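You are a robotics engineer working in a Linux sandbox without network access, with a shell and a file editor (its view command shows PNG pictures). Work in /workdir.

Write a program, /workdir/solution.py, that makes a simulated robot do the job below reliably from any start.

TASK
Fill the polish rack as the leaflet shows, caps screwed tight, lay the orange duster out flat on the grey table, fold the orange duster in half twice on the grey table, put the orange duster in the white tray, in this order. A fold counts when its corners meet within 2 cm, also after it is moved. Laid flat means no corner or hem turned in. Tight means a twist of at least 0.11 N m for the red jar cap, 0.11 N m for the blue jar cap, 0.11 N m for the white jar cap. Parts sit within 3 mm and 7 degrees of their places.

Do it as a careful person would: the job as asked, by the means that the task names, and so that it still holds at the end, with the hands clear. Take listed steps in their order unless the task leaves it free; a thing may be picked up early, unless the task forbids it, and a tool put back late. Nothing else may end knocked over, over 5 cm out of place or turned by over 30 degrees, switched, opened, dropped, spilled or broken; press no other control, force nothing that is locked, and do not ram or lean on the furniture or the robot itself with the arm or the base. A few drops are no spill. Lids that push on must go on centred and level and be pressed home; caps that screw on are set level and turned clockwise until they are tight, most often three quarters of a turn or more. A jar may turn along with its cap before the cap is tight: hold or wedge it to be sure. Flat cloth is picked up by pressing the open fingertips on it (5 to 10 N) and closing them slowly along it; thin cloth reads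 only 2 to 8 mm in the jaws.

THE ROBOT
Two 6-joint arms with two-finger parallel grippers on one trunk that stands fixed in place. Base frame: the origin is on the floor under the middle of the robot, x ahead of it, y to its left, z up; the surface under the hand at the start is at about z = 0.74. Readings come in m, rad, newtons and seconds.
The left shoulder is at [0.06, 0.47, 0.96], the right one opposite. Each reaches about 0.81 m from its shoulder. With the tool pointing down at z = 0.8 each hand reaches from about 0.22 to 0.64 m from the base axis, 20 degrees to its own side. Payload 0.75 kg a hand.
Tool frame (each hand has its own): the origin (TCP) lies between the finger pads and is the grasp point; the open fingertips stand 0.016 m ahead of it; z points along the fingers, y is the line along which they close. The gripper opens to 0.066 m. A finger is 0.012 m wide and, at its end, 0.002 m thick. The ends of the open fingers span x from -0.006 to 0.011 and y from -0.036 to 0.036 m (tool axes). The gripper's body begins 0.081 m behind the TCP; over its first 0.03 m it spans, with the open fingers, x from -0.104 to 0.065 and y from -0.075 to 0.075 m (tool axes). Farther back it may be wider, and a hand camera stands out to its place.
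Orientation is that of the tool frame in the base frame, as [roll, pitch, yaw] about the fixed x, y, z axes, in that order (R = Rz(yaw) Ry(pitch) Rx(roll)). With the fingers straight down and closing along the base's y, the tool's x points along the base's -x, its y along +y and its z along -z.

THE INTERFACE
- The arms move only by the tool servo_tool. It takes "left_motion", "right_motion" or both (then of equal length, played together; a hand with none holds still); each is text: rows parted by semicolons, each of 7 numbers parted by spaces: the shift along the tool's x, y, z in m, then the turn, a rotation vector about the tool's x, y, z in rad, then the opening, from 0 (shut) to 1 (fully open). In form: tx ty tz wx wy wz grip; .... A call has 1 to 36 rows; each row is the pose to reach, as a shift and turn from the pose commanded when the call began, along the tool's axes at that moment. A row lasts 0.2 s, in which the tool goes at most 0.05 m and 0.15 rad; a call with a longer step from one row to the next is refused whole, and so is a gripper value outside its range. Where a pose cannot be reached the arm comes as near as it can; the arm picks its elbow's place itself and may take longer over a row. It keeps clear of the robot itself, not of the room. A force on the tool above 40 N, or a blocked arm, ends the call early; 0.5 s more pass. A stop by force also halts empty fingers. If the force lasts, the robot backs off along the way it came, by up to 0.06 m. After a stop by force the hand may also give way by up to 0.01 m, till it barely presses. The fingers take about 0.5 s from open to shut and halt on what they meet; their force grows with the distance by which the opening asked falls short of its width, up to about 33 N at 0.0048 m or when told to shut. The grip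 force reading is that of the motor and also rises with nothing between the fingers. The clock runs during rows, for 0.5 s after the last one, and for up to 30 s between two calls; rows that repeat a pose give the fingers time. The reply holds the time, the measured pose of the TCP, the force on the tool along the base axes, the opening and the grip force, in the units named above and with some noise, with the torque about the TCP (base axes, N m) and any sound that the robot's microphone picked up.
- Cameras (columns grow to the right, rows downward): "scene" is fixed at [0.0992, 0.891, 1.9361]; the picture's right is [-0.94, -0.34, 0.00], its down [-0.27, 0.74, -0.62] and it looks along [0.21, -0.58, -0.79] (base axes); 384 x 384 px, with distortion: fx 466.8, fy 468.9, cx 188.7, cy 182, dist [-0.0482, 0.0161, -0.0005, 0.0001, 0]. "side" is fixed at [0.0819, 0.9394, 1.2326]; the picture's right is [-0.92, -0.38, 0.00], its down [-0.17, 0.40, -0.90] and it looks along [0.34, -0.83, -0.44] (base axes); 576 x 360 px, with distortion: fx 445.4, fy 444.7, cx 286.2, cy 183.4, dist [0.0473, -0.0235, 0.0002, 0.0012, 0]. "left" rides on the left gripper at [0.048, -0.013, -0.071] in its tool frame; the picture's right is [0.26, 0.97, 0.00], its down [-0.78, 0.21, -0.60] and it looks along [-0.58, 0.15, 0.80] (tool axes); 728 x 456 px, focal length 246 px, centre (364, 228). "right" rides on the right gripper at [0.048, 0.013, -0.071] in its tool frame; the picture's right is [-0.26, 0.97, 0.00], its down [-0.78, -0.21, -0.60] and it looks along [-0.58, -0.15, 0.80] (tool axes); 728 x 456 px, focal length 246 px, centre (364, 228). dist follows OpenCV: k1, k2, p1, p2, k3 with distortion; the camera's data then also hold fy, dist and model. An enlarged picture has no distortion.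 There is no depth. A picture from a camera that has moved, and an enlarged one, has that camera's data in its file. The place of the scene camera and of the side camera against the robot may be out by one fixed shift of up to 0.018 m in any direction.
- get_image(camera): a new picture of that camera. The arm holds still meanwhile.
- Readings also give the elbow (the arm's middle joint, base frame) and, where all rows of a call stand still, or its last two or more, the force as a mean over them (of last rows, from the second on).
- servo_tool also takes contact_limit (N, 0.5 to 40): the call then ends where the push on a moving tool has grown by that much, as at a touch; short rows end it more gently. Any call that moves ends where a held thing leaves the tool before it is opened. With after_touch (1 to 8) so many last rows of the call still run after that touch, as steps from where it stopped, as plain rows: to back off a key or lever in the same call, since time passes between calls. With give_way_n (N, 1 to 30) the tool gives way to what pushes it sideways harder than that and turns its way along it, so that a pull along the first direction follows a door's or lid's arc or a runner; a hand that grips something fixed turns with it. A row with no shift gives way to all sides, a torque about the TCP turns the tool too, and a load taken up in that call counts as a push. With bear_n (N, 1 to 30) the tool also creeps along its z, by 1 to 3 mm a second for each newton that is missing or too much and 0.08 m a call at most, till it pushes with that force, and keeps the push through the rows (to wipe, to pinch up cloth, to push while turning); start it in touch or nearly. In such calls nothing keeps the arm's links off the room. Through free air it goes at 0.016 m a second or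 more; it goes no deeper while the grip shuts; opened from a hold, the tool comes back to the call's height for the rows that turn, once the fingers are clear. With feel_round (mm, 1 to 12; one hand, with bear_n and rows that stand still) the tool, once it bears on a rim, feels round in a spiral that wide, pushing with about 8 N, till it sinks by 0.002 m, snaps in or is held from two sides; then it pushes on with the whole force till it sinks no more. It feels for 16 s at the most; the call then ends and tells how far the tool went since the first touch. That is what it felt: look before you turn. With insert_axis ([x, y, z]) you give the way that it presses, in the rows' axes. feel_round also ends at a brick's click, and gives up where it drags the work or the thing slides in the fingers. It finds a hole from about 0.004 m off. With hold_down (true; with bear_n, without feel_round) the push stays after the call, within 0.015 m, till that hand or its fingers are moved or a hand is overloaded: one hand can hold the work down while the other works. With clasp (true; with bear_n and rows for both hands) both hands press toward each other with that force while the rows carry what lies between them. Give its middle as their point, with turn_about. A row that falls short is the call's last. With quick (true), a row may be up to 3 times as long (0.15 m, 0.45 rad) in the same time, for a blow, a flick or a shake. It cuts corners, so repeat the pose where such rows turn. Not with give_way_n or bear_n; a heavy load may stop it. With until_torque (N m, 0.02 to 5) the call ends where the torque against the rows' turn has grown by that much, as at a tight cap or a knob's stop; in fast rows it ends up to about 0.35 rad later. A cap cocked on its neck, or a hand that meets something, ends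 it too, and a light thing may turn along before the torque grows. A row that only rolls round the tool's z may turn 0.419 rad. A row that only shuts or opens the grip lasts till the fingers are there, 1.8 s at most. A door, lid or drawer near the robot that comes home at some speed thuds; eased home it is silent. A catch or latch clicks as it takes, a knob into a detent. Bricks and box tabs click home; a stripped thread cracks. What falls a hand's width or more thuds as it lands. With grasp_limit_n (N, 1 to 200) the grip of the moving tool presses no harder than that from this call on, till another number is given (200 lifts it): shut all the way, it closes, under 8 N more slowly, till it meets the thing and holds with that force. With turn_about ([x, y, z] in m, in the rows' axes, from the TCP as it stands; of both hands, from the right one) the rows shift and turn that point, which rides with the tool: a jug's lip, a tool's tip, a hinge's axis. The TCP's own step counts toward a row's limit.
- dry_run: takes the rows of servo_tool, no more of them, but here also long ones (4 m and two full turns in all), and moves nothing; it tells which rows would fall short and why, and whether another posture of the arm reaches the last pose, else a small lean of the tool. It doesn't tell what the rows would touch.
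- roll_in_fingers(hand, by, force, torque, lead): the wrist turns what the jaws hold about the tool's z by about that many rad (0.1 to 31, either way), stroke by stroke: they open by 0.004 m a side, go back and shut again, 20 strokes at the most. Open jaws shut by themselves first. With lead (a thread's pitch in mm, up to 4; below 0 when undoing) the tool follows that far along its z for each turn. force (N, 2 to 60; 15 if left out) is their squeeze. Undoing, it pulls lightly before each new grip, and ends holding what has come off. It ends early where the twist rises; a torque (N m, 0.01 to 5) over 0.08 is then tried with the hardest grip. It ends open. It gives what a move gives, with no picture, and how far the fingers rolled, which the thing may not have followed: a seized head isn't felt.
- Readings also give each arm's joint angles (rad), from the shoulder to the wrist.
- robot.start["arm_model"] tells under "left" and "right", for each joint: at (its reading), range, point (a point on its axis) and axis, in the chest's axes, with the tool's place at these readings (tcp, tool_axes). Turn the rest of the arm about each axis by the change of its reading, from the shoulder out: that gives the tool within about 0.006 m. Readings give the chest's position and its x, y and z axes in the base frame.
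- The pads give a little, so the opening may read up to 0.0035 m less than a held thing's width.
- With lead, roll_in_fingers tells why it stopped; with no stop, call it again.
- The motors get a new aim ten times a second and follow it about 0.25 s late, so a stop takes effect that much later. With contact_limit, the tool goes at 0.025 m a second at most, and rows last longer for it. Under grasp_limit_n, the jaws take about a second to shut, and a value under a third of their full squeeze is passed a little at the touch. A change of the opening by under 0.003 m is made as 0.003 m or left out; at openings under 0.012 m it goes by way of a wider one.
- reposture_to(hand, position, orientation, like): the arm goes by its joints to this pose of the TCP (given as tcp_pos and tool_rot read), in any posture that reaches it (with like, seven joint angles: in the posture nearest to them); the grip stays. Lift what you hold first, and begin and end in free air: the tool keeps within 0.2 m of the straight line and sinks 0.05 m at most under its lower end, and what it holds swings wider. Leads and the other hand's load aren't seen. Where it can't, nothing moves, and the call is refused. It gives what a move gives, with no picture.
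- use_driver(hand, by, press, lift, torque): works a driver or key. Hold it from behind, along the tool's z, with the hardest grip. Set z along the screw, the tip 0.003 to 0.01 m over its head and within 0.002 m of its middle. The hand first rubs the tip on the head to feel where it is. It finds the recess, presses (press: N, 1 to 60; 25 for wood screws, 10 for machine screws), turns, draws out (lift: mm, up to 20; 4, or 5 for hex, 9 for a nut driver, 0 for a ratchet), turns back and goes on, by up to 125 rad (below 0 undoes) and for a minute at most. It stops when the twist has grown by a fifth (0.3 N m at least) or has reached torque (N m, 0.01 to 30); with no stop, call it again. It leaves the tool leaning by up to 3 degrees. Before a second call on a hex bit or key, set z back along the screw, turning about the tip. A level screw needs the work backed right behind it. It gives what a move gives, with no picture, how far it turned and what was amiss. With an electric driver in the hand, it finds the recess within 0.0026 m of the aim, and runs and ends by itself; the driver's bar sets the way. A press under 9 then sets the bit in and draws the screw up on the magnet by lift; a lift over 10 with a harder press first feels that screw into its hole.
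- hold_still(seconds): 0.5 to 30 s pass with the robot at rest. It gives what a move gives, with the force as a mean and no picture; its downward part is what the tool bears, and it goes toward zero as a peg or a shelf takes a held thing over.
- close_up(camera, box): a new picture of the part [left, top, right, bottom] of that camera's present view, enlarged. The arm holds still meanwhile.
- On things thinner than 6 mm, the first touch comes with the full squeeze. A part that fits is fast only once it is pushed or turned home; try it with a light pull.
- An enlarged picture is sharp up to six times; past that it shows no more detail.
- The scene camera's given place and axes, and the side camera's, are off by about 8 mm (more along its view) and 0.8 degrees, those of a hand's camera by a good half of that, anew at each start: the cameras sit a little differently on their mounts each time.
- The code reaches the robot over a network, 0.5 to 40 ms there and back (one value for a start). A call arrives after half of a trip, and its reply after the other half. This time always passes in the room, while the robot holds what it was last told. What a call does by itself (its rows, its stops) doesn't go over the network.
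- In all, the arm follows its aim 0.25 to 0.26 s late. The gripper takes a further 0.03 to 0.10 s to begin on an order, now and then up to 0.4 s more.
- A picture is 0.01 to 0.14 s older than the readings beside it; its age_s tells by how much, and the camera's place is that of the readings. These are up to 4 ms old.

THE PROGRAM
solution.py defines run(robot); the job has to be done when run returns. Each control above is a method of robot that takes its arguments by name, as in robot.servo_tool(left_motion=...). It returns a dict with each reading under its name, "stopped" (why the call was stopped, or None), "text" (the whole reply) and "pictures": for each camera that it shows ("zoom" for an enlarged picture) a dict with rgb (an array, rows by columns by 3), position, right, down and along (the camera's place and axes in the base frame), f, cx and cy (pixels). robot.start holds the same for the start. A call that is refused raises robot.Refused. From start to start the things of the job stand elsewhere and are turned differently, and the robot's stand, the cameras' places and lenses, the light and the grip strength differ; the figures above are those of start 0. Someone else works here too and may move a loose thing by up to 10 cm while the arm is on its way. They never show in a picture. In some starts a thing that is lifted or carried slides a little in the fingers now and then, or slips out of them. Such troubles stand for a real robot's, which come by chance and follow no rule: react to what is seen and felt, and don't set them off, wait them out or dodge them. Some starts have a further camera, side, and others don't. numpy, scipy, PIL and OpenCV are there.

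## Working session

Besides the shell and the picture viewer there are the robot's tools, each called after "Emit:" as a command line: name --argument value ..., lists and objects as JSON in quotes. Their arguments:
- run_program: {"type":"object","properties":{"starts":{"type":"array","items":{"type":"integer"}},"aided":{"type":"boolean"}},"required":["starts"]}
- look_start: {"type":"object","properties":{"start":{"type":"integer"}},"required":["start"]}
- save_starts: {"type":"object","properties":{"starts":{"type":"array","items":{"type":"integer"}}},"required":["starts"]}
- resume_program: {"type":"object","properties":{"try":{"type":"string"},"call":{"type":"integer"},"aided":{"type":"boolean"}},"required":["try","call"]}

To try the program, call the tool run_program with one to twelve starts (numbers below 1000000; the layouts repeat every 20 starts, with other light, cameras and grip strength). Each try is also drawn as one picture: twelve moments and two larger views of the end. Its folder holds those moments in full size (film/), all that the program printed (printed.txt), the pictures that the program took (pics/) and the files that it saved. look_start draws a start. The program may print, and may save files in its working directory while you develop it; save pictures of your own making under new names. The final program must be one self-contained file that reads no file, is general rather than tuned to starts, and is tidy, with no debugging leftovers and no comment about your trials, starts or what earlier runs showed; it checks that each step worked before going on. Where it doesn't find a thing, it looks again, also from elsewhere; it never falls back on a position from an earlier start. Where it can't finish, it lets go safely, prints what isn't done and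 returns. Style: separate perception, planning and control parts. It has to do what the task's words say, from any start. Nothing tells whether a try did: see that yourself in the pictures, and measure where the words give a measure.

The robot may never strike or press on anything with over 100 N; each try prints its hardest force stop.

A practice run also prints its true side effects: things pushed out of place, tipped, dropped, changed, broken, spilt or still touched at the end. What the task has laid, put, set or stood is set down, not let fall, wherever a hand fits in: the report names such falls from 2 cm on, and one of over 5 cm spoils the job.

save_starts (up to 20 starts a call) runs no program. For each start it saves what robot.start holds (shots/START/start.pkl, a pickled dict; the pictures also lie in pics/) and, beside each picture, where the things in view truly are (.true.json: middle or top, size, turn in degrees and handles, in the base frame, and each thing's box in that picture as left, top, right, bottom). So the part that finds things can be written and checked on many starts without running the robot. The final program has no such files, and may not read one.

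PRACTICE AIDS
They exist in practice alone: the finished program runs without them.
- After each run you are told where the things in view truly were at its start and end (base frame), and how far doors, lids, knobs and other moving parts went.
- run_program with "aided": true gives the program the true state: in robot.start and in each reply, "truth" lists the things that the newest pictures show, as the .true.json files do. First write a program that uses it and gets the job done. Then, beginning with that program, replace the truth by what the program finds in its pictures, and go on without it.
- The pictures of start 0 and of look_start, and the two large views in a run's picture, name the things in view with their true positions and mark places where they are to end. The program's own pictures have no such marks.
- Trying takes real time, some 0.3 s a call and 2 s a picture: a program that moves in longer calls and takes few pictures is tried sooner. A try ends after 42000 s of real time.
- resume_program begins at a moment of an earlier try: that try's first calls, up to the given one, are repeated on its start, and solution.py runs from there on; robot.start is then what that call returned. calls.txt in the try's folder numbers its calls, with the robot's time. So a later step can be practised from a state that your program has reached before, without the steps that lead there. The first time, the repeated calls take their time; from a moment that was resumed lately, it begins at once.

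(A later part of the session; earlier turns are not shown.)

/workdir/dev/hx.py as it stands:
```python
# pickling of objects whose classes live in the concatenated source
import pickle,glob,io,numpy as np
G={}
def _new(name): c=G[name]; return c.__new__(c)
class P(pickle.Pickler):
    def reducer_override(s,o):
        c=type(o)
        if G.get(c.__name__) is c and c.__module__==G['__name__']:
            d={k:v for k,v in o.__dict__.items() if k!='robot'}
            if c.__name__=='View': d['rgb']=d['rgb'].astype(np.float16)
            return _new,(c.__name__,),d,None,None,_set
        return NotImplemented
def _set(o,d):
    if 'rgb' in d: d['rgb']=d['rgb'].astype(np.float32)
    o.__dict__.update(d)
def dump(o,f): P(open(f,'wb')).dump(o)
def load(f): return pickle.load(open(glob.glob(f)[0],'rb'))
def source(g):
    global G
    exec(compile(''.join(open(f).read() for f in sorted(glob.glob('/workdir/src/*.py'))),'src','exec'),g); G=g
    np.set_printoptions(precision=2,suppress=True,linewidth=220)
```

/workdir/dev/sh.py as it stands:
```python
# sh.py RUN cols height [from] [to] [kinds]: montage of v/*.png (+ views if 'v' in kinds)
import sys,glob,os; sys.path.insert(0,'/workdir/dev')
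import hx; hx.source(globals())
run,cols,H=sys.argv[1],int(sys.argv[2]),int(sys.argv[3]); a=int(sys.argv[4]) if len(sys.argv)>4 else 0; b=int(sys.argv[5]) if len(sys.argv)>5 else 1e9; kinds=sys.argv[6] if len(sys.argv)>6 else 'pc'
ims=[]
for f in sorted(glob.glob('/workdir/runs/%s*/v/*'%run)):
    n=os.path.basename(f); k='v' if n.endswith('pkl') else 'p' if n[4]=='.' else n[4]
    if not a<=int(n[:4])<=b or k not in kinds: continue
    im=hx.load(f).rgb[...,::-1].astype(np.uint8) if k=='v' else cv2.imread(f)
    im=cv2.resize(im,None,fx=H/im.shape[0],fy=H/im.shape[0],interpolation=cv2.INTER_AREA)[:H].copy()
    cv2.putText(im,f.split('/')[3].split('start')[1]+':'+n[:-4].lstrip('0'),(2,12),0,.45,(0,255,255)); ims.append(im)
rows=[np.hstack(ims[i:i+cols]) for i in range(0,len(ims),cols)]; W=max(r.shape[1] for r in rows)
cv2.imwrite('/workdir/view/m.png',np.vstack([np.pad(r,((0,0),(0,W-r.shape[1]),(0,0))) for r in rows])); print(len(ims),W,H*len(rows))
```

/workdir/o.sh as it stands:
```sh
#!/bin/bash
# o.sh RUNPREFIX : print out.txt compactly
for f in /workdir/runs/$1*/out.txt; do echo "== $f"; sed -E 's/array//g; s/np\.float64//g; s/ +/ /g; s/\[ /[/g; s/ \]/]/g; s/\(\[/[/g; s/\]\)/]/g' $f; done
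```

Emit:
run_program --starts '[302,303,305,306,310,311]' --aided true

```text
start 302: the program ran to its end; ended at 780 s after 472 calls; force stops 0; side effects: none; picture: runs/043_start302/film.png
truly, at the start (base frame, m): coarse compound jar middle [0.485, 0.348, 0.773], turned -90.0 degrees; fine compound jar middle [0.485, 0.286, 0.773], turned -90.0 degrees; finish compound jar middle [0.445, 0.443, 0.773], turned -45.0 degrees; rough sanding block middle [0.45, 0.193, 0.774], turned -90.0 degrees; smooth sanding block middle [0.45, 0.239, 0.774], turned -90.0 degrees; red jar cap middle [0.415, 0.286, 0.753], turned 90.0 degrees; blue jar cap middle [0.362, 0.444, 0.751], turned -52.0 degrees; white jar cap middle [0.415, 0.348, 0.753], turned 90.0 degrees; orange duster middle [0.409, -0.369, 0.764], its own corners [[0.42, -0.349, 0.747], [0.489, -0.419, 0.75], [0.453, -0.327, 0.789], [0.303, -0.271, 0.782]], 31% lying open; grey table top [0.648, -0.005, 0.74], turned -90.0 degrees; linen tray top [0.695, -0.39, 0.744], turned -89.0 degrees; hard rubber board middle [0.51, 0.305, 0.743], turned -90.0 degrees; blue dish middle [0.437, -0.372, 0.755], turned -82.0 degrees; beech polish rack middle [0.58, 0.305, 0.759], turned -90.0 degrees
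truly, at the end (base frame, m): coarse compound jar middle [0.585, 0.404, 0.783], turned -94.0 degrees; fine compound jar middle [0.583, 0.344, 0.783], turned -95.0 degrees; finish compound jar middle [0.581, 0.284, 0.783], turned -94.0 degrees; rough sanding block middle [0.566, 0.237, 0.791], turned -92.0 degrees; smooth sanding block middle [0.451, 0.239, 0.774], turned -90.0 degrees; red jar cap middle [0.585, 0.404, 0.806], turned -154.0 degrees; blue jar cap middle [0.583, 0.344, 0.806], turned 126.0 degrees; white jar cap middle [0.581, 0.284, 0.806], turned -140.0 degrees; orange duster middle [0.409, -0.369, 0.764], its own corners [[0.42, -0.349, 0.747], [0.489, -0.419, 0.75], [0.453, -0.327, 0.789], [0.303, -0.271, 0.782]], 31% lying open; grey table top [0.648, -0.005, 0.74], turned -90.0 degrees; linen tray top [0.695, -0.39, 0.744], turned -89.0 degrees; beech polish rack middle [0.577, 0.308, 0.759], turned -92.0 degrees; hard rubber board middle [0.511, 0.305, 0.743], turned -90.0 degrees; blue dish middle [0.437, -0.372, 0.755], turned -82.0 degrees

start 303: the program ran to its end; ended at 857 s after 541 calls; force stops 0; side effects: none; picture: runs/043_start303/film.png
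truly, at the start (base frame, m): coarse compound jar middle [0.485, 0.348, 0.773], turned -90.0 degrees; fine compound jar middle [0.485, 0.286, 0.773], turned -90.0 degrees; finish compound jar middle [0.487, 0.426, 0.773], turned 33.0 degrees; rough sanding block middle [0.45, 0.193, 0.774], turned -90.0 degrees; smooth sanding block middle [0.45, 0.239, 0.774], turned -90.0 degrees; red jar cap middle [0.415, 0.286, 0.753], turned 90.0 degrees; blue jar cap middle [0.396, 0.398, 0.753], turned -22.0 degrees; white jar cap middle [0.415, 0.348, 0.753], turned 90.0 degrees; orange duster middle [0.421, -0.36, 0.764], its own corners [[0.435, -0.341, 0.747], [0.493, -0.422, 0.75], [0.471, -0.326, 0.789], [0.331, -0.247, 0.782]], 32% lying open; grey table top [0.648, -0.005, 0.74], turned -90.0 degrees; linen tray top [0.684, -0.386, 0.744], turned -90.0 degrees; hard rubber board middle [0.51, 0.305, 0.743], turned -90.0 degrees; blue dish middle [0.448, -0.367, 0.755], turned -91.0 degrees; beech polish rack middle [0.58, 0.305, 0.759], turned -90.0 degrees
truly, at the end (base frame, m): coarse compound jar middle [0.589, 0.399, 0.783], turned -91.0 degrees; fine compound jar middle [0.59, 0.339, 0.783], turned 179.0 degrees; finish compound jar middle [0.59, 0.279, 0.783], turned 0.0 degrees; rough sanding block middle [0.592, 0.23, 0.784], turned -89.0 degrees; smooth sanding block middle [0.592, 0.191, 0.784], turned -89.0 degrees; red jar cap middle [0.589, 0.399, 0.806], turned -70.0 degrees; blue jar cap middle [0.59, 0.339, 0.806], turned -175.0 degrees; white jar cap middle [0.59, 0.279, 0.806], turned -92.0 degrees; orange duster middle [0.421, -0.36, 0.764], its own corners [[0.435, -0.341, 0.747], [0.493, -0.422, 0.75], [0.471, -0.326, 0.789], [0.331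, -0.247, 0.782]], 32% lying open; grey table top [0.648, -0.005, 0.74], turned -90.0 degrees; linen tray top [0.684, -0.386, 0.744], turned -90.0 degrees; blue dish middle [0.448, -0.367, 0.755], turned -91.0 degrees

start 305: the program ran to its end; ended at 864 s after 627 calls; force stops 0; side effects: none; picture: runs/043_start305/film.png
truly, at the start (base frame, m): coarse compound jar middle [0.438, 0.432, 0.773], turned 67.0 degrees; fine compound jar middle [0.435, 0.336, 0.773], turned -90.0 degrees; finish compound jar middle [0.441, 0.516, 0.77], turned -77.0 degrees; rough sanding block middle [0.4, 0.243, 0.774], turned -90.0 degrees; smooth sanding block middle [0.4, 0.289, 0.774], turned -90.0 degrees; red jar cap middle [0.365, 0.336, 0.753], turned 90.0 degrees; blue jar cap middle [0.338, 0.488, 0.753], turned 113.0 degrees; white jar cap middle [0.365, 0.398, 0.753], turned 90.0 degrees; orange duster middle [0.355, -0.295, 0.764], its own corners [[0.369, -0.277, 0.747], [0.425, -0.359, 0.75], [0.406, -0.262, 0.789], [0.268, -0.18, 0.782]], 32% lying open; grey table top [0.598, 0.045, 0.74], turned -90.0 degrees; linen tray top [0.649, -0.316, 0.744], turned -75.0 degrees; hard rubber board middle [0.46, 0.355, 0.743], turned -90.0 degrees; beech polish rack middle [0.53, 0.355, 0.759], turned -90.0 degrees; blue dish middle [0.382, -0.302, 0.755], turned -93.0 degrees
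truly, at the end (base frame, m): coarse compound jar middle [0.539, 0.45, 0.783], turned -3.0 degrees; fine compound jar middle [0.539, 0.39, 0.783], turned -94.0 degrees; finish compound jar middle [0.538, 0.331, 0.783], turned 177.0 degrees; rough sanding block middle [0.537, 0.282, 0.784], turned -91.0 degrees; smooth sanding block middle [0.536, 0.242, 0.784], turned -91.0 degrees; red jar cap middle [0.539, 0.45, 0.806], turned -79.0 degrees; blue jar cap middle [0.539, 0.39, 0.806], turned -71.0 degrees; white jar cap middle [0.538, 0.331, 0.806], turned -124.0 degrees; orange duster middle [0.355, -0.295, 0.764], its own corners [[0.369, -0.277, 0.747], [0.425, -0.359, 0.75], [0.406, -0.262, 0.789], [0.268, -0.18, 0.782]], 32% lying open; grey table top [0.598, 0.045, 0.74], turned -90.0 degrees; linen tray top [0.649, -0.316, 0.744], turned -75.0 degrees; blue dish middle [0.382, -0.302, 0.755], turned -93.0 degrees; hard rubber board middle [0.461, 0.355, 0.743], turned -90.0 degrees; beech polish rack middle [0.533, 0.355, 0.759], turned -91.0 degrees

start 306: the program ran to its end; ended at 847 s after 517 calls; force stops 0; side effects: none; picture: runs/043_start306/film.png
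truly, at the start (base frame, m): coarse compound jar middle [0.472, 0.376, 0.773], turned 147.0 degrees; fine compound jar middle [0.485, 0.286, 0.773], turned -90.0 degrees; finish compound jar middle [0.472, 0.439, 0.773], turned 147.0 degrees; rough sanding block middle [0.45, 0.193, 0.774], turned -90.0 degrees; smooth sanding block middle [0.45, 0.239, 0.774], turned -90.0 degrees; red jar cap middle [0.415, 0.286, 0.753], turned 90.0 degrees; blue jar cap middle [0.367, 0.413, 0.752], turned 105.0 degrees; white jar cap middle [0.415, 0.348, 0.753], turned 90.0 degrees; orange duster middle [0.406, -0.215, 0.764], its own corners [[0.421, -0.197, 0.747], [0.477, -0.278, 0.75], [0.457, -0.182, 0.789], [0.319, -0.1, 0.782]], 32% lying open; grey table top [0.648, -0.005, 0.74], turned -90.0 degrees; linen tray top [0.699, -0.365, 0.744], turned -104.0 degrees; blue dish middle [0.434, -0.222, 0.755], turned -92.0 degrees
truly, at the end (base frame, m): coarse compound jar middle [0.585, 0.401, 0.783], turned 177.0 degrees; fine compound jar middle [0.585, 0.341, 0.783], turned -92.0 degrees; finish compound jar middle [0.585, 0.28, 0.783], turned 90.0 degrees; rough sanding block middle [0.586, 0.233, 0.784], turned -90.0 degrees; smooth sanding block middle [0.585, 0.193, 0.784], turned -91.0 degrees; red jar cap middle [0.585, 0.401, 0.806], turned -77.0 degrees; blue jar cap middle [0.585, 0.341, 0.806], turned -32.0 degrees; white jar cap middle [0.585, 0.28, 0.806], turned -53.0 degrees; orange duster middle [0.406, -0.215, 0.764], its own corners [[0.421, -0.197, 0.747], [0.477, -0.278, 0.75], [0.457, -0.182, 0.789], [0.319, -0.1, 0.782]], 32% lying open; grey table top [0.648, -0.005, 0.74], turned -90.0 degrees; linen tray top [0.699, -0.365, 0.744], turned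 -104.0 degrees; hard rubber board middle [0.51, 0.305, 0.743], turned -90.0 degrees; beech polish rack middle [0.58, 0.305, 0.759], turned -90.0 degrees

start 310: the program ran to its end; ended at 998 s after 666 calls; force stops 0; side effects: none; picture: runs/043_start310/film.png
truly, at the start (base frame, m): coarse compound jar middle [0.435, 0.398, 0.773], turned -90.0 degrees; fine compound jar middle [0.435, 0.336, 0.773], turned -90.0 degrees; finish compound jar middle [0.435, 0.46, 0.773], turned -90.0 degrees; rough sanding block middle [0.4, 0.243, 0.774], turned -90.0 degrees; smooth sanding block middle [0.4, 0.289, 0.774], turned -90.0 degrees; red jar cap middle [0.365, 0.336, 0.753], turned 90.0 degrees; blue jar cap middle [0.366, 0.486, 0.753], turned 161.0 degrees; white jar cap middle [0.365, 0.398, 0.753], turned 90.0 degrees; orange duster middle [0.376, -0.31, 0.764], its own corners [[0.391, -0.293, 0.747], [0.445, -0.376, 0.75], [0.428, -0.279, 0.789], [0.291, -0.194, 0.782]], 32% lying open; grey table top [0.598, 0.045, 0.74], turned -90.0 degrees; linen tray top [0.659, -0.329, 0.744], turned -84.0 degrees; hard rubber board middle [0.46, 0.355, 0.743], turned -90.0 degrees; beech polish rack middle [0.53, 0.355, 0.759], turned -90.0 degrees; blue dish middle [0.403, -0.318, 0.755], turned -94.0 degrees
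truly, at the end (base frame, m): coarse compound jar middle [0.536, 0.45, 0.783], turned -92.0 degrees; fine compound jar middle [0.537, 0.389, 0.783], turned -92.0 degrees; finish compound jar middle [0.538, 0.33, 0.783], turned 178.0 degrees; rough sanding block middle [0.381, 0.245, 0.774], turned -90.0 degrees; smooth sanding block middle [0.4, 0.289, 0.774], turned -90.0 degrees; red jar cap middle [0.536, 0.45, 0.806], turned -62.0 degrees; blue jar cap middle [0.537, 0.389, 0.806], turned -96.0 degrees; white jar cap middle [0.538, 0.33, 0.806], turned -137.0 degrees; orange duster middle [0.376, -0.31, 0.764], its own corners [[0.391, -0.293, 0.747], [0.445, -0.376, 0.75], [0.428, -0.279, 0.789], [0.291, -0.194, 0.782]], 32% lying open; grey table top [0.598, 0.045, 0.74], turned -90.0 degrees; linen tray top [0.659, -0.329, 0.744], turned -84.0 degrees; beech polish rack middle [0.532, 0.353, 0.759], turned -89.0 degrees; hard rubber board middle [0.46, 0.355, 0.743], turned -90.0 degrees; blue dish middle [0.403, -0.318, 0.755], turned -94.0 degrees

start 311: the program ran to its end; ended at 747 s after 500 calls; force stops 0; side effects: none; picture: runs/043_start311/film.png
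truly, at the start (base frame, m): coarse compound jar middle [0.485, 0.348, 0.773], turned -90.0 degrees; fine compound jar middle [0.485, 0.286, 0.773], turned -90.0 degrees; finish compound jar middle [0.356, 0.437, 0.77], turned 83.0 degrees; rough sanding block middle [0.45, 0.193, 0.774], turned -90.0 degrees; smooth sanding block middle [0.45, 0.239, 0.774], turned -90.0 degrees; red jar cap middle [0.415, 0.286, 0.753], turned 90.0 degrees; blue jar cap middle [0.415, 0.41, 0.753], turned 90.0 degrees; white jar cap middle [0.415, 0.348, 0.753], turned 90.0 degrees; orange duster middle [0.405, -0.29, 0.764], its own corners [[0.419, -0.271, 0.747], [0.478, -0.351, 0.75], [0.455, -0.255, 0.789], [0.313, -0.179, 0.782]], 32% lying open; grey table top [0.648, -0.005, 0.74], turned -90.0 degrees; linen tray top [0.695, -0.361, 0.744], turned -99.0 degrees; blue dish middle [0.433, -0.297, 0.755], turned -90.0 degrees
truly, at the end (base frame, m): coarse compound jar middle [0.587, 0.399, 0.783], turned -91.0 degrees; fine compound jar middle [0.587, 0.339, 0.783], turned -92.0 degrees; finish compound jar middle [0.587, 0.279, 0.783], turned -2.0 degrees; rough sanding block middle [0.588, 0.231, 0.784], turned -90.0 degrees; smooth sanding block middle [0.587, 0.191, 0.784], turned -90.0 degrees; red jar cap middle [0.587, 0.399, 0.806], turned -61.0 degrees; blue jar cap middle [0.587, 0.339, 0.806], turned -77.0 degrees; white jar cap middle [0.587, 0.279, 0.806], turned -77.0 degrees; orange duster middle [0.405, -0.29, 0.764], its own corners [[0.419, -0.271, 0.747], [0.478, -0.351, 0.75], [0.455, -0.255, 0.789], [0.313, -0.179, 0.782]], 32% lying open; grey table top [0.648, -0.005, 0.74], turned -90.0 degrees; linen tray top [0.695, -0.361, 0.744], turned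 -99.0 degrees; blue dish middle [0.433, -0.297, 0.755], turned -90.0 degrees
```

```bash
cd /workdir && ./o.sh 043 | grep "==\|SEAT\|PRINT\|EXC\|feel_in (\|screw_tight\|checkpoint" | sed -E "s/put_in \('SEAT',//; s/screw_tight .*(.{150})$/tw \1/" | cut -c1-190
```

```text
== /workdir/runs/043_start302/out.txt
[24 47s/68] checkpoint left at call 24
[68 127s/200]  'coarse jar', ([1. , 0.5, 0.], 0.0, 0, {}, [0.58, 0.305], -90.0))
[89 162s/247] feel_in ([-1.1, 0. , 3.4], [-0.0013, 0.0029, -0.0151]
[96 166s/253]  'fine jar', ([0. , 0.5, 0.], 1.0, 0, {}, [0.581, 0.305], -90.0))
[116 209s/314] feel_in ([-12.3, -3.2, 4.9], [-0.0011, 0.0029, -0.0005]
[123 214s/321]  'finish jar', ([-1. , 1.5, 0.], -1.0, 0, {}, [0.581, 0.308], -90.0))
[169 289s/418] screw_tight [(1.7, 0.06), (1.7, 0.1), (1.26, 0.04), (1.7, 0.08), (1.7, 0.05), (1.25, 0.19), (0.1, 0.23), (0.1, 0.25), (0.1, 0.34)]
[174 292s/423]  'red cap', ([0., 0., 23.], 'yaw', -152.0, 'tilt', 0, 'jar', [0.586, 0.404, 0.783], -92.0, 0, 'rack', [0.58, 0.308], -90.0))
[221 372s/529] screw_tight [(1.7, 0.0), (0.59, 0.02), (1.7, 0.03), (1.7, 0.05), (1.25, 0.07), (1.7, 0.04), (1.7, -0.03, 'STOP'), (0.1, 0.23), (0.1, 0.3)]
[227 376s/534]  'blue cap', ([0., 0., 23.], 'yaw', 127.0, 'tilt', 0, 'jar', [0.586, 0.344, 0.783], -93.0, 0, 'rack', [0.58, 0.308], -90.0))
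[274 454s/634] screw_tight [(1.7, 0.04), (0.69, 0.05), (1.7, 0.04), (1.7, 0.03), (1.25, 0.03), (1.7, 0.02), (1.7, 0.02, 'STOP'), (0.1, 0.26), (0.1, 0.29), (0.1, 0.15)]
[280 457s/638]  'white cap', ([0., 0., 23.], 'yaw', -138.0, 'tilt', 0, 'jar', [0.585, 0.284, 0.783], -93.0, 0, 'rack', [0.58, 0.308], -90.0))
[295 473s/657] PRINT Trying again, as the rack is not where it was.
[373 575s/777] PRINT Trying again, as the rough block sits askew in the fingers.
[406 642s/859] PRINT Trying again, as the rough block was not found.
[434 704s/931] PRINT Trying again, as the rough block was not found.
[462 766s/1004] PRINT Trying again, as the rough block was not found.
[472 780s/1019] EXC Setback('the rough block would not go into its place') [('main', 1561), ('fill', 1481), ('put_in', 1475)]
== /workdir/runs/043_start303/out.txt
[24 44s/64] checkpoint left at call 24
[65 124s/193]  'coarse jar', ([0. , 0.5, 0.], 0.0, 0, {}, [0.58, 0.305], -90.0))
[108 194s/281]  'fine jar', ([0. , 0.5, 0.], -90.0, 0, {}, [0.58, 0.305], -90.0))
[140 231s/333]  'finish jar', ([0. , -0.5, 0.], 90.0, 0, {}, [0.581, 0.305], -90.0))
[192 316s/442] screw_tight [(1.7, 0.12), (1.7, 0.01), (1.36, 0.07), (1.7, 0.06), (1.7, 0.06), (1.36, 0.29), (0.1, 0.17), (0.1, 0.19), (0.1, 0.33)]
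[197 319s/447]  'red cap', ([0., 0., 23.], 'yaw', -71.0, 'tilt', 0, 'jar', [0.585, 0.401, 0.783], -92.0, 0, 'rack', [0.581, 0.305], -90.0))
[243 401s/547] screw_tight [(1.7, 0.09), (0.71, 0.06), (1.7, 0.09), (1.7, 0.05), (1.37, 0.03), (1.7, 0.03), (1.7, -0.04, 'STOP'), (0.1, 0.42), (0.1, 0.43)]
[248 405s/551]  'blue cap', ([0., 0., 23.], 'yaw', -176.0, 'tilt', 0, 'jar', [0.587, 0.34, 0.783], 178.0, 0, 'rack', [0.582, 0.305], -90.0))
[293 484s/644] screw_tight [(1.7, 0.04), (0.83, -0.01), (1.7, 0.03), (1.7, 0.02), (1.32, 0.05), (1.7, 0.05), (1.7, -0.05, 'STOP'), (0.1, 0.24), (0.1, 0.33)]
[298 487s/648]  'white cap', ([0., 0., 23.], 'yaw', -93.0, 'tilt', 0, 'jar', [0.586, 0.28, 0.783], -1.0, 0, 'rack', [0.582, 0.304], -90.0))
[332 526s/699] PRINT Trying again, as the rough block cannot be set into its place as it is held.
[372 586s/765] PRINT Trying again, as the rack is not where it was.
[417 656s/853] PRINT Trying again, as the rough block cannot be set into its place as it is held.
[471 732s/948]  'rough block', ([0.7, 0.4, -0.5], 0.0, 0, {}, [0.585, 0.303], -89.0))
[499 763s/988]  'smooth block', ([0. , 0.4, -0.5], 0.0, 0, {}, [0.585, 0.303], -89.0))
[499 763s/988] checkpoint rack at call 499
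[541 857s/1080] checkpoint ready at call 541
== /workdir/runs/043_start305/out.txt
[24 47s/68] checkpoint left at call 24
[64 115s/179]  'coarse jar', ([1. , 0.5, 0.], 90.0, 0, {}, [0.53, 0.355], -90.0))
[95 149s/219]  'fine jar', ([0. , 0.5, 0.], 0.0, 0, {}, [0.531, 0.355], -90.0))
[122 181s/258]  'finish jar', ([-1. , 0.5, 0.], 270.0, 0, {}, [0.531, 0.355], -90.0))
[169 261s/366] screw_tight [(1.7, 0.02), (0.44, 0.04), (1.7, 0.09), (1.7, 0.06), (1.31, 0.09), (1.7, -0.01), (1.7, -0.01, 'STOP'), (0.1, 0.18), (0.1, 0.39)]
[174 264s/370]  'red cap', ([0., 0., 23.], 'yaw', -79.0, 'tilt', 0, 'jar', [0.538, 0.451, 0.783], -3.0, 0, 'rack', [0.532, 0.355], -91.0))
[220 342s/467] screw_tight [(1.7, -0.02), (0.54, 0.0), (1.7, 0.08), (1.7, 0.04), (1.32, 0.07), (1.7, 0.08), (1.7, -0.04, 'STOP'), (0.1, 0.29), (0.1, 0.31)]
[225 346s/472]  'blue cap', ([0., 0., 23.], 'yaw', -71.0, 'tilt', 0, 'jar', [0.538, 0.391, 0.783], -94.0, 0, 'rack', [0.533, 0.355], -91.0))
[275 429s/573] tw , 0.05), (0.65, 0.02), (1.7, 0.07), (1.7, 0.06), (1.31, -0.02), (1.7, 0.04), (1.7, -0.07, 'STOP'), (0.1, 0.22), (0.1, 0.26), (0.1, 0.15), (0.1, 0.35)]
[280 433s/577]  'white cap', ([0., 0., 23.], 'yaw', -124.0, 'tilt', 0, 'jar', [0.538, 0.331, 0.783], 177.0, 0, 'rack', [0.533, 0.355], -91.0))
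[295 449s/597] PRINT Trying again, as the rack is not where it was.
[369 541s/707] PRINT Trying again, as the rough block sits askew in the fingers.
[398 570s/744] PRINT Trying again, as the rough block sits askew in the fingers.
[454 625s/817] PRINT Trying again, as the rough block sits askew in the fingers.
[464 634s/831]  'rough block', ([0.3, -0.4, -0.5], 0.0, 0, {}, [0.533, 0.355], -91.0))
[479 650s/854] PRINT Trying again, as the rack is not where it was.
[513 698s/905] PRINT Trying again, as the smooth block cannot be set into its place as it is held.
[553 748s/966] PRINT Trying again, as the rack is not where it was.
[606 821s/1055]  'smooth block', ([-0. , -0.4, -0.5], 0.0, 0, {}, [0.533, 0.355], -91.0))
[606 821s/1055] checkpoint rack at call 606
[627 864s/1096] checkpoint ready at call 627
== /workdir/runs/043_start306/out.txt
[25 50s/70] checkpoint left at call 25
[59 137s/208] PRINT Trying again, as the way with the coarse jar was cut short.
[110 214s/305]  'coarse jar', ([0. , 0.5, 0.], -90.0, 0, {}, [0.58, 0.305], -90.0))
[155 287s/394]  'fine jar', ([0. , 0.5, 0.], 0.0, 0, {}, [0.58, 0.305], -90.0))
[182 319s/434]  'finish jar', ([0. , -0.5, 0.], 180.0, 0, {}, [0.58, 0.305], -90.0))
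[237 403s/555] screw_tight [(1.7, 0.04), (1.7, 0.03), (1.31, 0.03), (1.7, 0.02), (1.7, 0.03), (1.33, -0.03, 'STOP'), (0.1, 0.26), (0.1, 0.15), (0.1, 0.28)]
[246 414s/567]  'red cap', ([0., 0., 23.], 'yaw', -77.0, 'tilt', 0, 'jar', [0.585, 0.401, 0.783], 177.0, 0, 'rack', [0.58, 0.305], -90.0))
[288 483s/659] screw_tight [(1.7, 0.1), (1.7, 0.05), (1.32, 0.01), (1.7, 0.03), (1.7, 0.02), (1.33, -0.03, 'STOP'), (0.1, 0.26), (0.1, 0.3)]
[294 487s/664]  'blue cap', ([0., 0., 23.], 'yaw', -32.0, 'tilt', 0, 'jar', [0.584, 0.341, 0.783], -92.0, 0, 'rack', [0.58, 0.305], -90.0))
[341 572s/772] screw_tight [(1.7, 0.03), (0.75, 0.02), (1.7, 0.01), (1.7, 0.03), (1.33, 0.0), (1.7, 0.05), (1.7, -0.13, 'STOP'), (0.1, 0.39), (0.1, 0.41)]
[347 575s/777]  'white cap', ([0., 0., 23.], 'yaw', -53.0, 'tilt', 0, 'jar', [0.584, 0.281, 0.783], 90.0, 0, 'rack', [0.58, 0.305], -90.0))
[364 594s/803] PRINT Trying again, as the rack is not where it was.
[415 666s/895]  'rough block', ([1. , 0.5, -0.5], 0.0, 0, {}, [0.58, 0.305], -90.0))
[447 703s/947]  'smooth block', ([0. , 0.5, -0.5], -1.0, 0, {}, [0.58, 0.305], -90.0))
[447 703s/947] checkpoint rack at call 447
[517 846s/1096] EXC Setback('the right arm could not be calibrated') [('main', 1562), ('prepare_right', 1208)]
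== /workdir/runs/043_start310/out.txt
[24 42s/59] checkpoint left at call 24
[68 120s/182]  'coarse jar', ([0. , 1.5, 0.], 0.0, 0, {}, [0.53, 0.355], -90.0))
[97 153s/225]  'fine jar', ([0. , 0.5, 0.], 0.0, 0, {}, [0.53, 0.355], -90.0))
[109 170s/242] PRINT Trying again, as the way with the finish jar was cut short.
[156 239s/327]  'finish jar', ([1. , 0.5, 0.], 270.0, 0, {}, [0.53, 0.355], -90.0))
[198 318s/434] screw_tight [(1.7, -0.01), (0.44, 0.05), (1.7, 0.01), (1.7, 0.0), (1.3, 0.04), (1.7, 0.01), (1.7, -0.04, 'STOP'), (0.1, 0.26), (0.1, 0.39)]
[204 322s/439]  'red cap', ([0., 0., 23.], 'yaw', -63.0, 'tilt', 0, 'jar', [0.535, 0.451, 0.783], -93.0, 0, 'rack', [0.53, 0.355], -90.0))
[250 402s/548] tw 1.7, 0.05), (1.7, 0.08), (1.3, 0.03), (1.7, 0.04), (1.7, -0.02, 'STOP'), (0.1, 0.24), (0.1, 0.21), (0.1, 0.16), (0.1, 0.07), (0.1, 0.25), (0.1, 0.38)]
[255 406s/552]  'blue cap', ([0., 0., 23.], 'yaw', -97.0, 'tilt', 0, 'jar', [0.535, 0.391, 0.783], -92.0, 0, 'rack', [0.53, 0.355], -90.0))
[298 480s/644] screw_tight [(1.7, 0.08), (1.7, -0.01), (1.31, 0.06), (1.7, 0.0), (1.7, 0.06), (1.31, 0.02, 'STOP'), (0.1, 0.05), (0.1, 0.18), (0.1, 0.2), (0.1, 0.28)]
[306 491s/654]  'white cap', ([0., 0., 23.], 'yaw', -138.0, 'tilt', 0, 'jar', [0.535, 0.331, 0.783], 177.0, 0, 'rack', [0.53, 0.355], -90.0))
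[321 508s/674] PRINT Trying again, as the rack is not where it was.
[363 582s/757] PRINT Trying again, as the rough block cannot be set into its place as it is held.
[435 685s/893] PRINT Trying again, as the rack is not where it was.
[508 787s/1026] feel_in ([-1.3, 0.1, 3.], [-0.0001, 0.0005, -0.0128]
[525 806s/1057] PRINT Trying again, as the rough block does not go into its place.
[565 861s/1120] PRINT Trying again, as the rack is not where it was.
[622 944s/1224] feel_in ([-1.9, 0.8, 3.4], [0.0001, 0.0007, -0.0131]
[652 978s/1276] PRINT Trying again, as the rough block does not go into its place.
[666 998s/1301] EXC Setback('the rough block would not go into its place') [('main', 1561), ('fill', 1481), ('put_in', 1475)]
== /workdir/runs/043_start311/out.txt
[25 49s/63] checkpoint left at call 25
[66 128s/194]  'coarse jar', ([0. , 1.5, 0.], 0.0, 0, {}, [0.58, 0.305], -90.0))
[96 158s/234]  'fine jar', ([0. , 0.5, 0.], 0.0, 0, {}, [0.58, 0.305], -90.0))
[122 189s/272]  'finish jar', ([0. , 0.5, 0.], 90.0, 0, {}, [0.58, 0.305], -90.0))
[168 267s/379] screw_tight [(1.7, 0.06), (0.6, 0.11), (1.7, 0.03), (1.7, 0.03), (1.38, -0.04), (1.7, 0.04), (1.7, -0.05, 'STOP'), (0.1, 0.22), (0.1, 0.22), (0.1, 0.26)]
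[173 270s/383]  'red cap', ([0., 0., 23.], 'yaw', -61.0, 'tilt', 0, 'jar', [0.585, 0.401, 0.783], -91.0, 0, 'rack', [0.58, 0.305], -90.0))
[222 354s/496] screw_tight [(1.7, 0.04), (0.74, 0.1), (1.7, 0.08), (1.7, 0.06), (1.38, 0.03), (1.7, 0.1), (1.7, 0.02, 'STOP'), (0.1, 0.39), (0.1, 0.37)]
[228 358s/501]  'blue cap', ([0., 0., 23.], 'yaw', -77.0, 'tilt', 0, 'jar', [0.585, 0.341, 0.783], -93.0, 0, 'rack', [0.58, 0.305], -90.0))
[272 435s/602] screw_tight [(1.7, 0.07), (0.82, 0.05), (1.7, 0.09), (1.7, 0.05), (1.37, 0.02), (1.7, 0.02), (1.7, -0.04, 'STOP'), (0.1, 0.25), (0.1, 0.25), (0.1, 0.3)]
[277 438s/606]  'white cap', ([0., 0., 23.], 'yaw', -78.0, 'tilt', 0, 'jar', [0.585, 0.281, 0.783], -3.0, 0, 'rack', [0.581, 0.305], -90.0))
[306 472s/650] PRINT Trying again, as the rough block cannot be set into its place as it is held.
[426 614s/831]  'rough block', ([-0.3, 0.4, -0.5], -1.0, 0, {}, [0.582, 0.303], -89.0))
[457 652s/878]  'smooth block', ([0. , 0.5, -0.5], 0.0, 0, {}, [0.582, 0.303], -90.0))
[457 652s/878] checkpoint rack at call 457
[500 747s/968] checkpoint ready at call 500
```

```bash
cd /workdir && ./o.sh 043_start306 | cut -c1-210 | sed -n '1,16p'; ./o.sh 043_start310 | cut -c1-210 | grep -B5 "cut short"; ./o.sh 043_start305 | cut -c1-190 | awk '/SEAT.*white cap/{f=1} f' | head -48; python dev/sh.py 043_start305 4 220 283 372 v
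```

```text
== /workdir/runs/043_start306/out.txt
[25 50s/70] checkpoint left at call 25
[38 74s/88] rack [(0.99, 0.8)] [-0.4 0.4 1.3] [-0.2 0.2 -0.2]
[38 74s/88] rack [(1.0, 0.8)] [-2.5 -0.6 -3.9] [0.1 0.4 -0.]
[38 74s/89] rack [(0.94, 0.74)] [2.2 0.6 2.4] [-0.2 -0.1 0.2]
[38 74s/145] survey [('coarse jar', '[477.9 387.8 744.] y-31 t1.8'), ('fine jar', '[493. 295. 743.7] y2 t2.7'), ('finish jar', '[475.4 449.8 744.] y-32 t0.4'), ('red cap', '[420.3 294.7 745.] y-0 t1.4'), ('blue
[38 74s/145] choose_grip ('coarse jar', '[477.9 387.8 744.] y-31 t1.8', 'w', 0.034, 0.046, [0., 0., 0.], 'roll', -17.5)
[40 96s/156] best_pose ((1.0), (0.16), '[-5.7 14. 0.2] [0.2 0. -2.3]')
[46 107s/167] rack [(0.99, 0.8)] [-0.3 -0.4 1.9] [-0.1 -0.1 -0.4]
[46 107s/167] rack [(1.0, 0.77)] [-1.9 -0.1 -4.5] [0.2 0.2 0.1]
[46 107s/167] rack [(0.94, 0.74)] [2.3 0.5 2.8] [-0.2 -0.1 0.3]
[46 107s/185] survey [('coarse jar', '[448.8 413.6 744.2] y-32 t0.7'), ('fine jar', '[492.7 296.7 743.9] y0 t1.2'), ('finish jar', '[475.4 449.3 743.7] y-31 t1.7'), ('red cap', '[420.4 294.9 744.8] y-0 t1.1'), 
[46 107s/185] choose_grip ('coarse jar', '[448.8 413.6 744.2] y-32 t0.7', 'w', 0.034, 0.046, [0., 0., 90.], 'roll', 65.9)
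[48 126s/197] best_pose ((1.0), (0.63), '[2.5 2.2 2.9] [3. -1.4 -1.1]')
[50 128s/198] creep ((27.3), [-2.2, -1. , 25.4], [-4.5, 1.6, 2.2])
[51 129s/199] line_up ([-0.3, -1.2, 25.4], 0.4, [4.1, 15.5, 8.3, 4.5, 4.6, 6.2])
[101 159s/230] line_up ([1.2, 0.1, 27.3], 0.7, [2.9, 21.3, 6.4, 2.3, 2.6, 2.9])
[104 163s/232] creep (np.int64(0), [-0.5, -0.5, -0.8], [-0.4, -0.2, 3.6])
[104 163s/232] line_up ([-0.5, -0.5, -0.8], 1.5, [2.9, 21.3, 6.4, 2.3, 2.6, 2.9])
[107 165s/237] fit_in_hand ((0.77), (0.85), '[0.5 -0.2 0.1] [-0. 0.4 0.]')
[109 170s/242] call servo_tool {} stopped in row 10 (left hand): the held thing left the tool; the commanded pose is now the measured one []
[109 170s/242] PRINT Trying again, as the way with the finish jar was cut short.
[280 433s/577] put_in ('SEAT', 'white cap', ([0., 0., 23.], 'yaw', -124.0, 'tilt', 0, 'jar', [0.538, 0.331, 0.783], 177.0, 0, 'rack', [0.533, 0.355], -91.0))
[280 433s/578] choose_grip ('rough block', '[414.9 248.7 745.4] y1 t2.8', 'w', 0.046, 0.057999999999999996, [-0., -0., -90.], 'roll', -57.9)
[282 436s/580] best_pose ((1.0), (0.76), '[-1.2 2.6 -0.1] [3. 1. 0.2]')
[284 438s/582] creep ((31.0), [-1.3, -0.3, 29.5], [-7.4, 4.8, 1.9])
[284 438s/582] line_up ([-1.3, -0.3, 29.5], 0.7, [2.5, 20.8, 7.8, 1.9, 3.9, 3.8])
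[287 442s/584] creep (np.int64(0), [0.1, 0.6, -0.2], [-4.9, 3.6, 2.2])
[287 442s/584] line_up ([0.1, 0.6, -0.2], 1.5, [2.5, 20.8, 7.8, 1.9, 3.9, 3.8])
[290 444s/588] fit_in_hand ((0.65), (0.84), '[0.1 1.2 -0.2] [-0. -0. 0.]')
[294 449s/594] fit_in_hand ((0.72), (0.72), '[24.1 0.7 -6.8] [-0. 49.9 -0.]')
[295 449s/597] rack [(0.2, 0.42), (0.21, 0.24), (0.2, 0.46), (0.43, 0.1)] False
[295 449s/597] PRINT Trying again, as the rack is not where it was.
[299 459s/606] creep ((1.0), [-2.1, 1.1, 2.7], [-7.7, 4.6, 9.1])
[304 462s/609] rack [(0.44, 0.62), (0.42, 0.53), (0.43, 0.62)] [-0.4 0.3 0.] [0. 0.1 -0.1]
[305 462s/610] fit_in_seat [(1.0, 0.18), (0.88, 0.17), (0.82, 0.22)], False)
[307 467s/613] rack [(0.78, 0.58), (0.78, 0.58), (0.78, 0.5)] [0.3 -0.5 0.1] [0. 0. 0.]
[308 467s/614] fit_in_seat [(1.0, 0.17), (1.0, 0.16), (0.97, 0.12)], False)
[310 470s/617] rack [(0.89, 0.68)] [0.8 -0.6 0.4] [-0.1 -0.1 0.1]
[311 470s/618] fit_in_seat [(1.0, 0.37), (1.0, 0.38), (1.0, 0.36)], False)
[311 470s/618] height_over_seat ('rough block', None)
[317 480s/628] rack [(0.7, 0.63)] [-2.1 1. 1.3] [-0.1 0. -0.4]
[317 480s/628] rack [(0.64, 0.59), (0.65, 0.59), (0.63, 0.59)] [-0.2 0.9 1.1] [0.2 -0. 0.6]
[317 480s/628] rack [(0.82, 0.67)] [2.5 -1.3 -2.8] [0.1 -0. -0.1]
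[317 480s/632] survey [('rough block', '[413.6 250.5 745.9] y1 t2.0'), ('smooth block', '[413.4 297. 746.1] y1 t0.2')]
[317 480s/633] choose_grip ('rough block', '[413.6 250.5 745.9] y1 t2.0', 'w', 0.046, 0.057999999999999996, [-0., -0., -90.], 'roll', -58.3)
[320 490s/640] best_pose ((1.0), (0.8), '[-0.6 2.1 -0.3] [2.7 0.3 0.3]')
[322 493s/642] creep ((31.0), [-0.5, -0.6, 31.6], [-4.1, 2.2, 2.1])
[322 493s/642] line_up ([-0.5, -0.6, 31.6], 0.3, [2.6, 20.6, 6.1, 2.4, 4.4, 2.8])
[325 497s/644] creep (np.int64(0), [1.2, -0. , 0.3], [-4.2, 2.7, 2.8])
[325 497s/644] line_up ([1.2, -0. , 0.3], 1.1, [2.6, 20.6, 6.1, 2.7, 4.4, 3.1])
[328 499s/649] fit_in_hand ((0.65), (0.79), '[0. 1. 0.5] [-0. 0.5 0.]')
[332 504s/656] fit_in_hand ((0.66), (0.75), '[0.2 -0.9 -2.1] [-0. -1.8 0.]')
[333 504s/657] rack [(0.23, 0.63)] [-1.3 -1. 0.5] [0. 0.1 -0.]
[335 507s/659] creep ((18.5), [0.1, -0.3, 19.], [-7.5, 2.3, 1.5])
[335 507s/659] line_up ([0.6, -0.3, 19.], 0.4, [2.6, 20.2, 6.1, 3.1, 4. , 3.4])
[336 513s/666] stir_down ([-0.6, 1.6, -0.7], [-6.9, 3.4, 2.2], 'jaws', [1., 0., -0.])
[338 515s/669] creep ((-1.0), [-1.2, 1.5, 1.], [-8.1, 5.3, 7.6])
[339 515s/670] fit_in_seat [(0.51, 0.51), (0.51, 0.62), (0.51, 0.58)], '[0.5 1.7 6.4] [-0.5 0.2 -0.]')
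[344 519s/674] rack [(0.47, 0.65)] [0.1 1.2 -0.] [0. 0.1 0.]
[345 519s/675] fit_in_seat [(1.0, 0.75), (1.0, 0.77), (1.0, 0.33)], '[0.1 0.8 3.4] [-0.6 0.1 -0.2]')
[345 519s/675] height_over_seat ('rough block', 3.4)
[345 519s/675] choose_grip ('rough block', '[548.8 292.9 760.] y-0 t0.5', 'w', 0.046, 0.057999999999999996, [-0., -0., -90.], 'roll', -70.8)
[347 520s/676] best_pose ((1.0), (0.74), '[-2.1 -0.3 -0.3] [-0.5 2.3 -0.9]')
[349 522s/677] creep ((31.0), [0.8, 1.3, 30.2], [-12.1, 5. , 1.3])
[349 522s/677] line_up ([0.8, 1.3, 30.2], 0.5, [2.6, 21.4, 7.2, 3.6, 6.3, 1.9])
[352 526s/680] creep (np.int64(0), [0.3, -0.2, 0.2], [0.1, -0.4, 3.3])
[352 526s/680] line_up ([0.3, -0.2, 0.2], 1.0, [2.6, 21.4, 8.2, 3.1, 6.3, 2.1])
[355 529s/686] fit_in_hand ((0.67), (0.71), '[3. -1.8 -1.6] [-0. 0.6 0.]')
[359 533s/692] fit_in_hand ((0.68), (0.66), '[6.9 -3. -1.9] [-0. 5.9 0.]')
26 1404 1540
```

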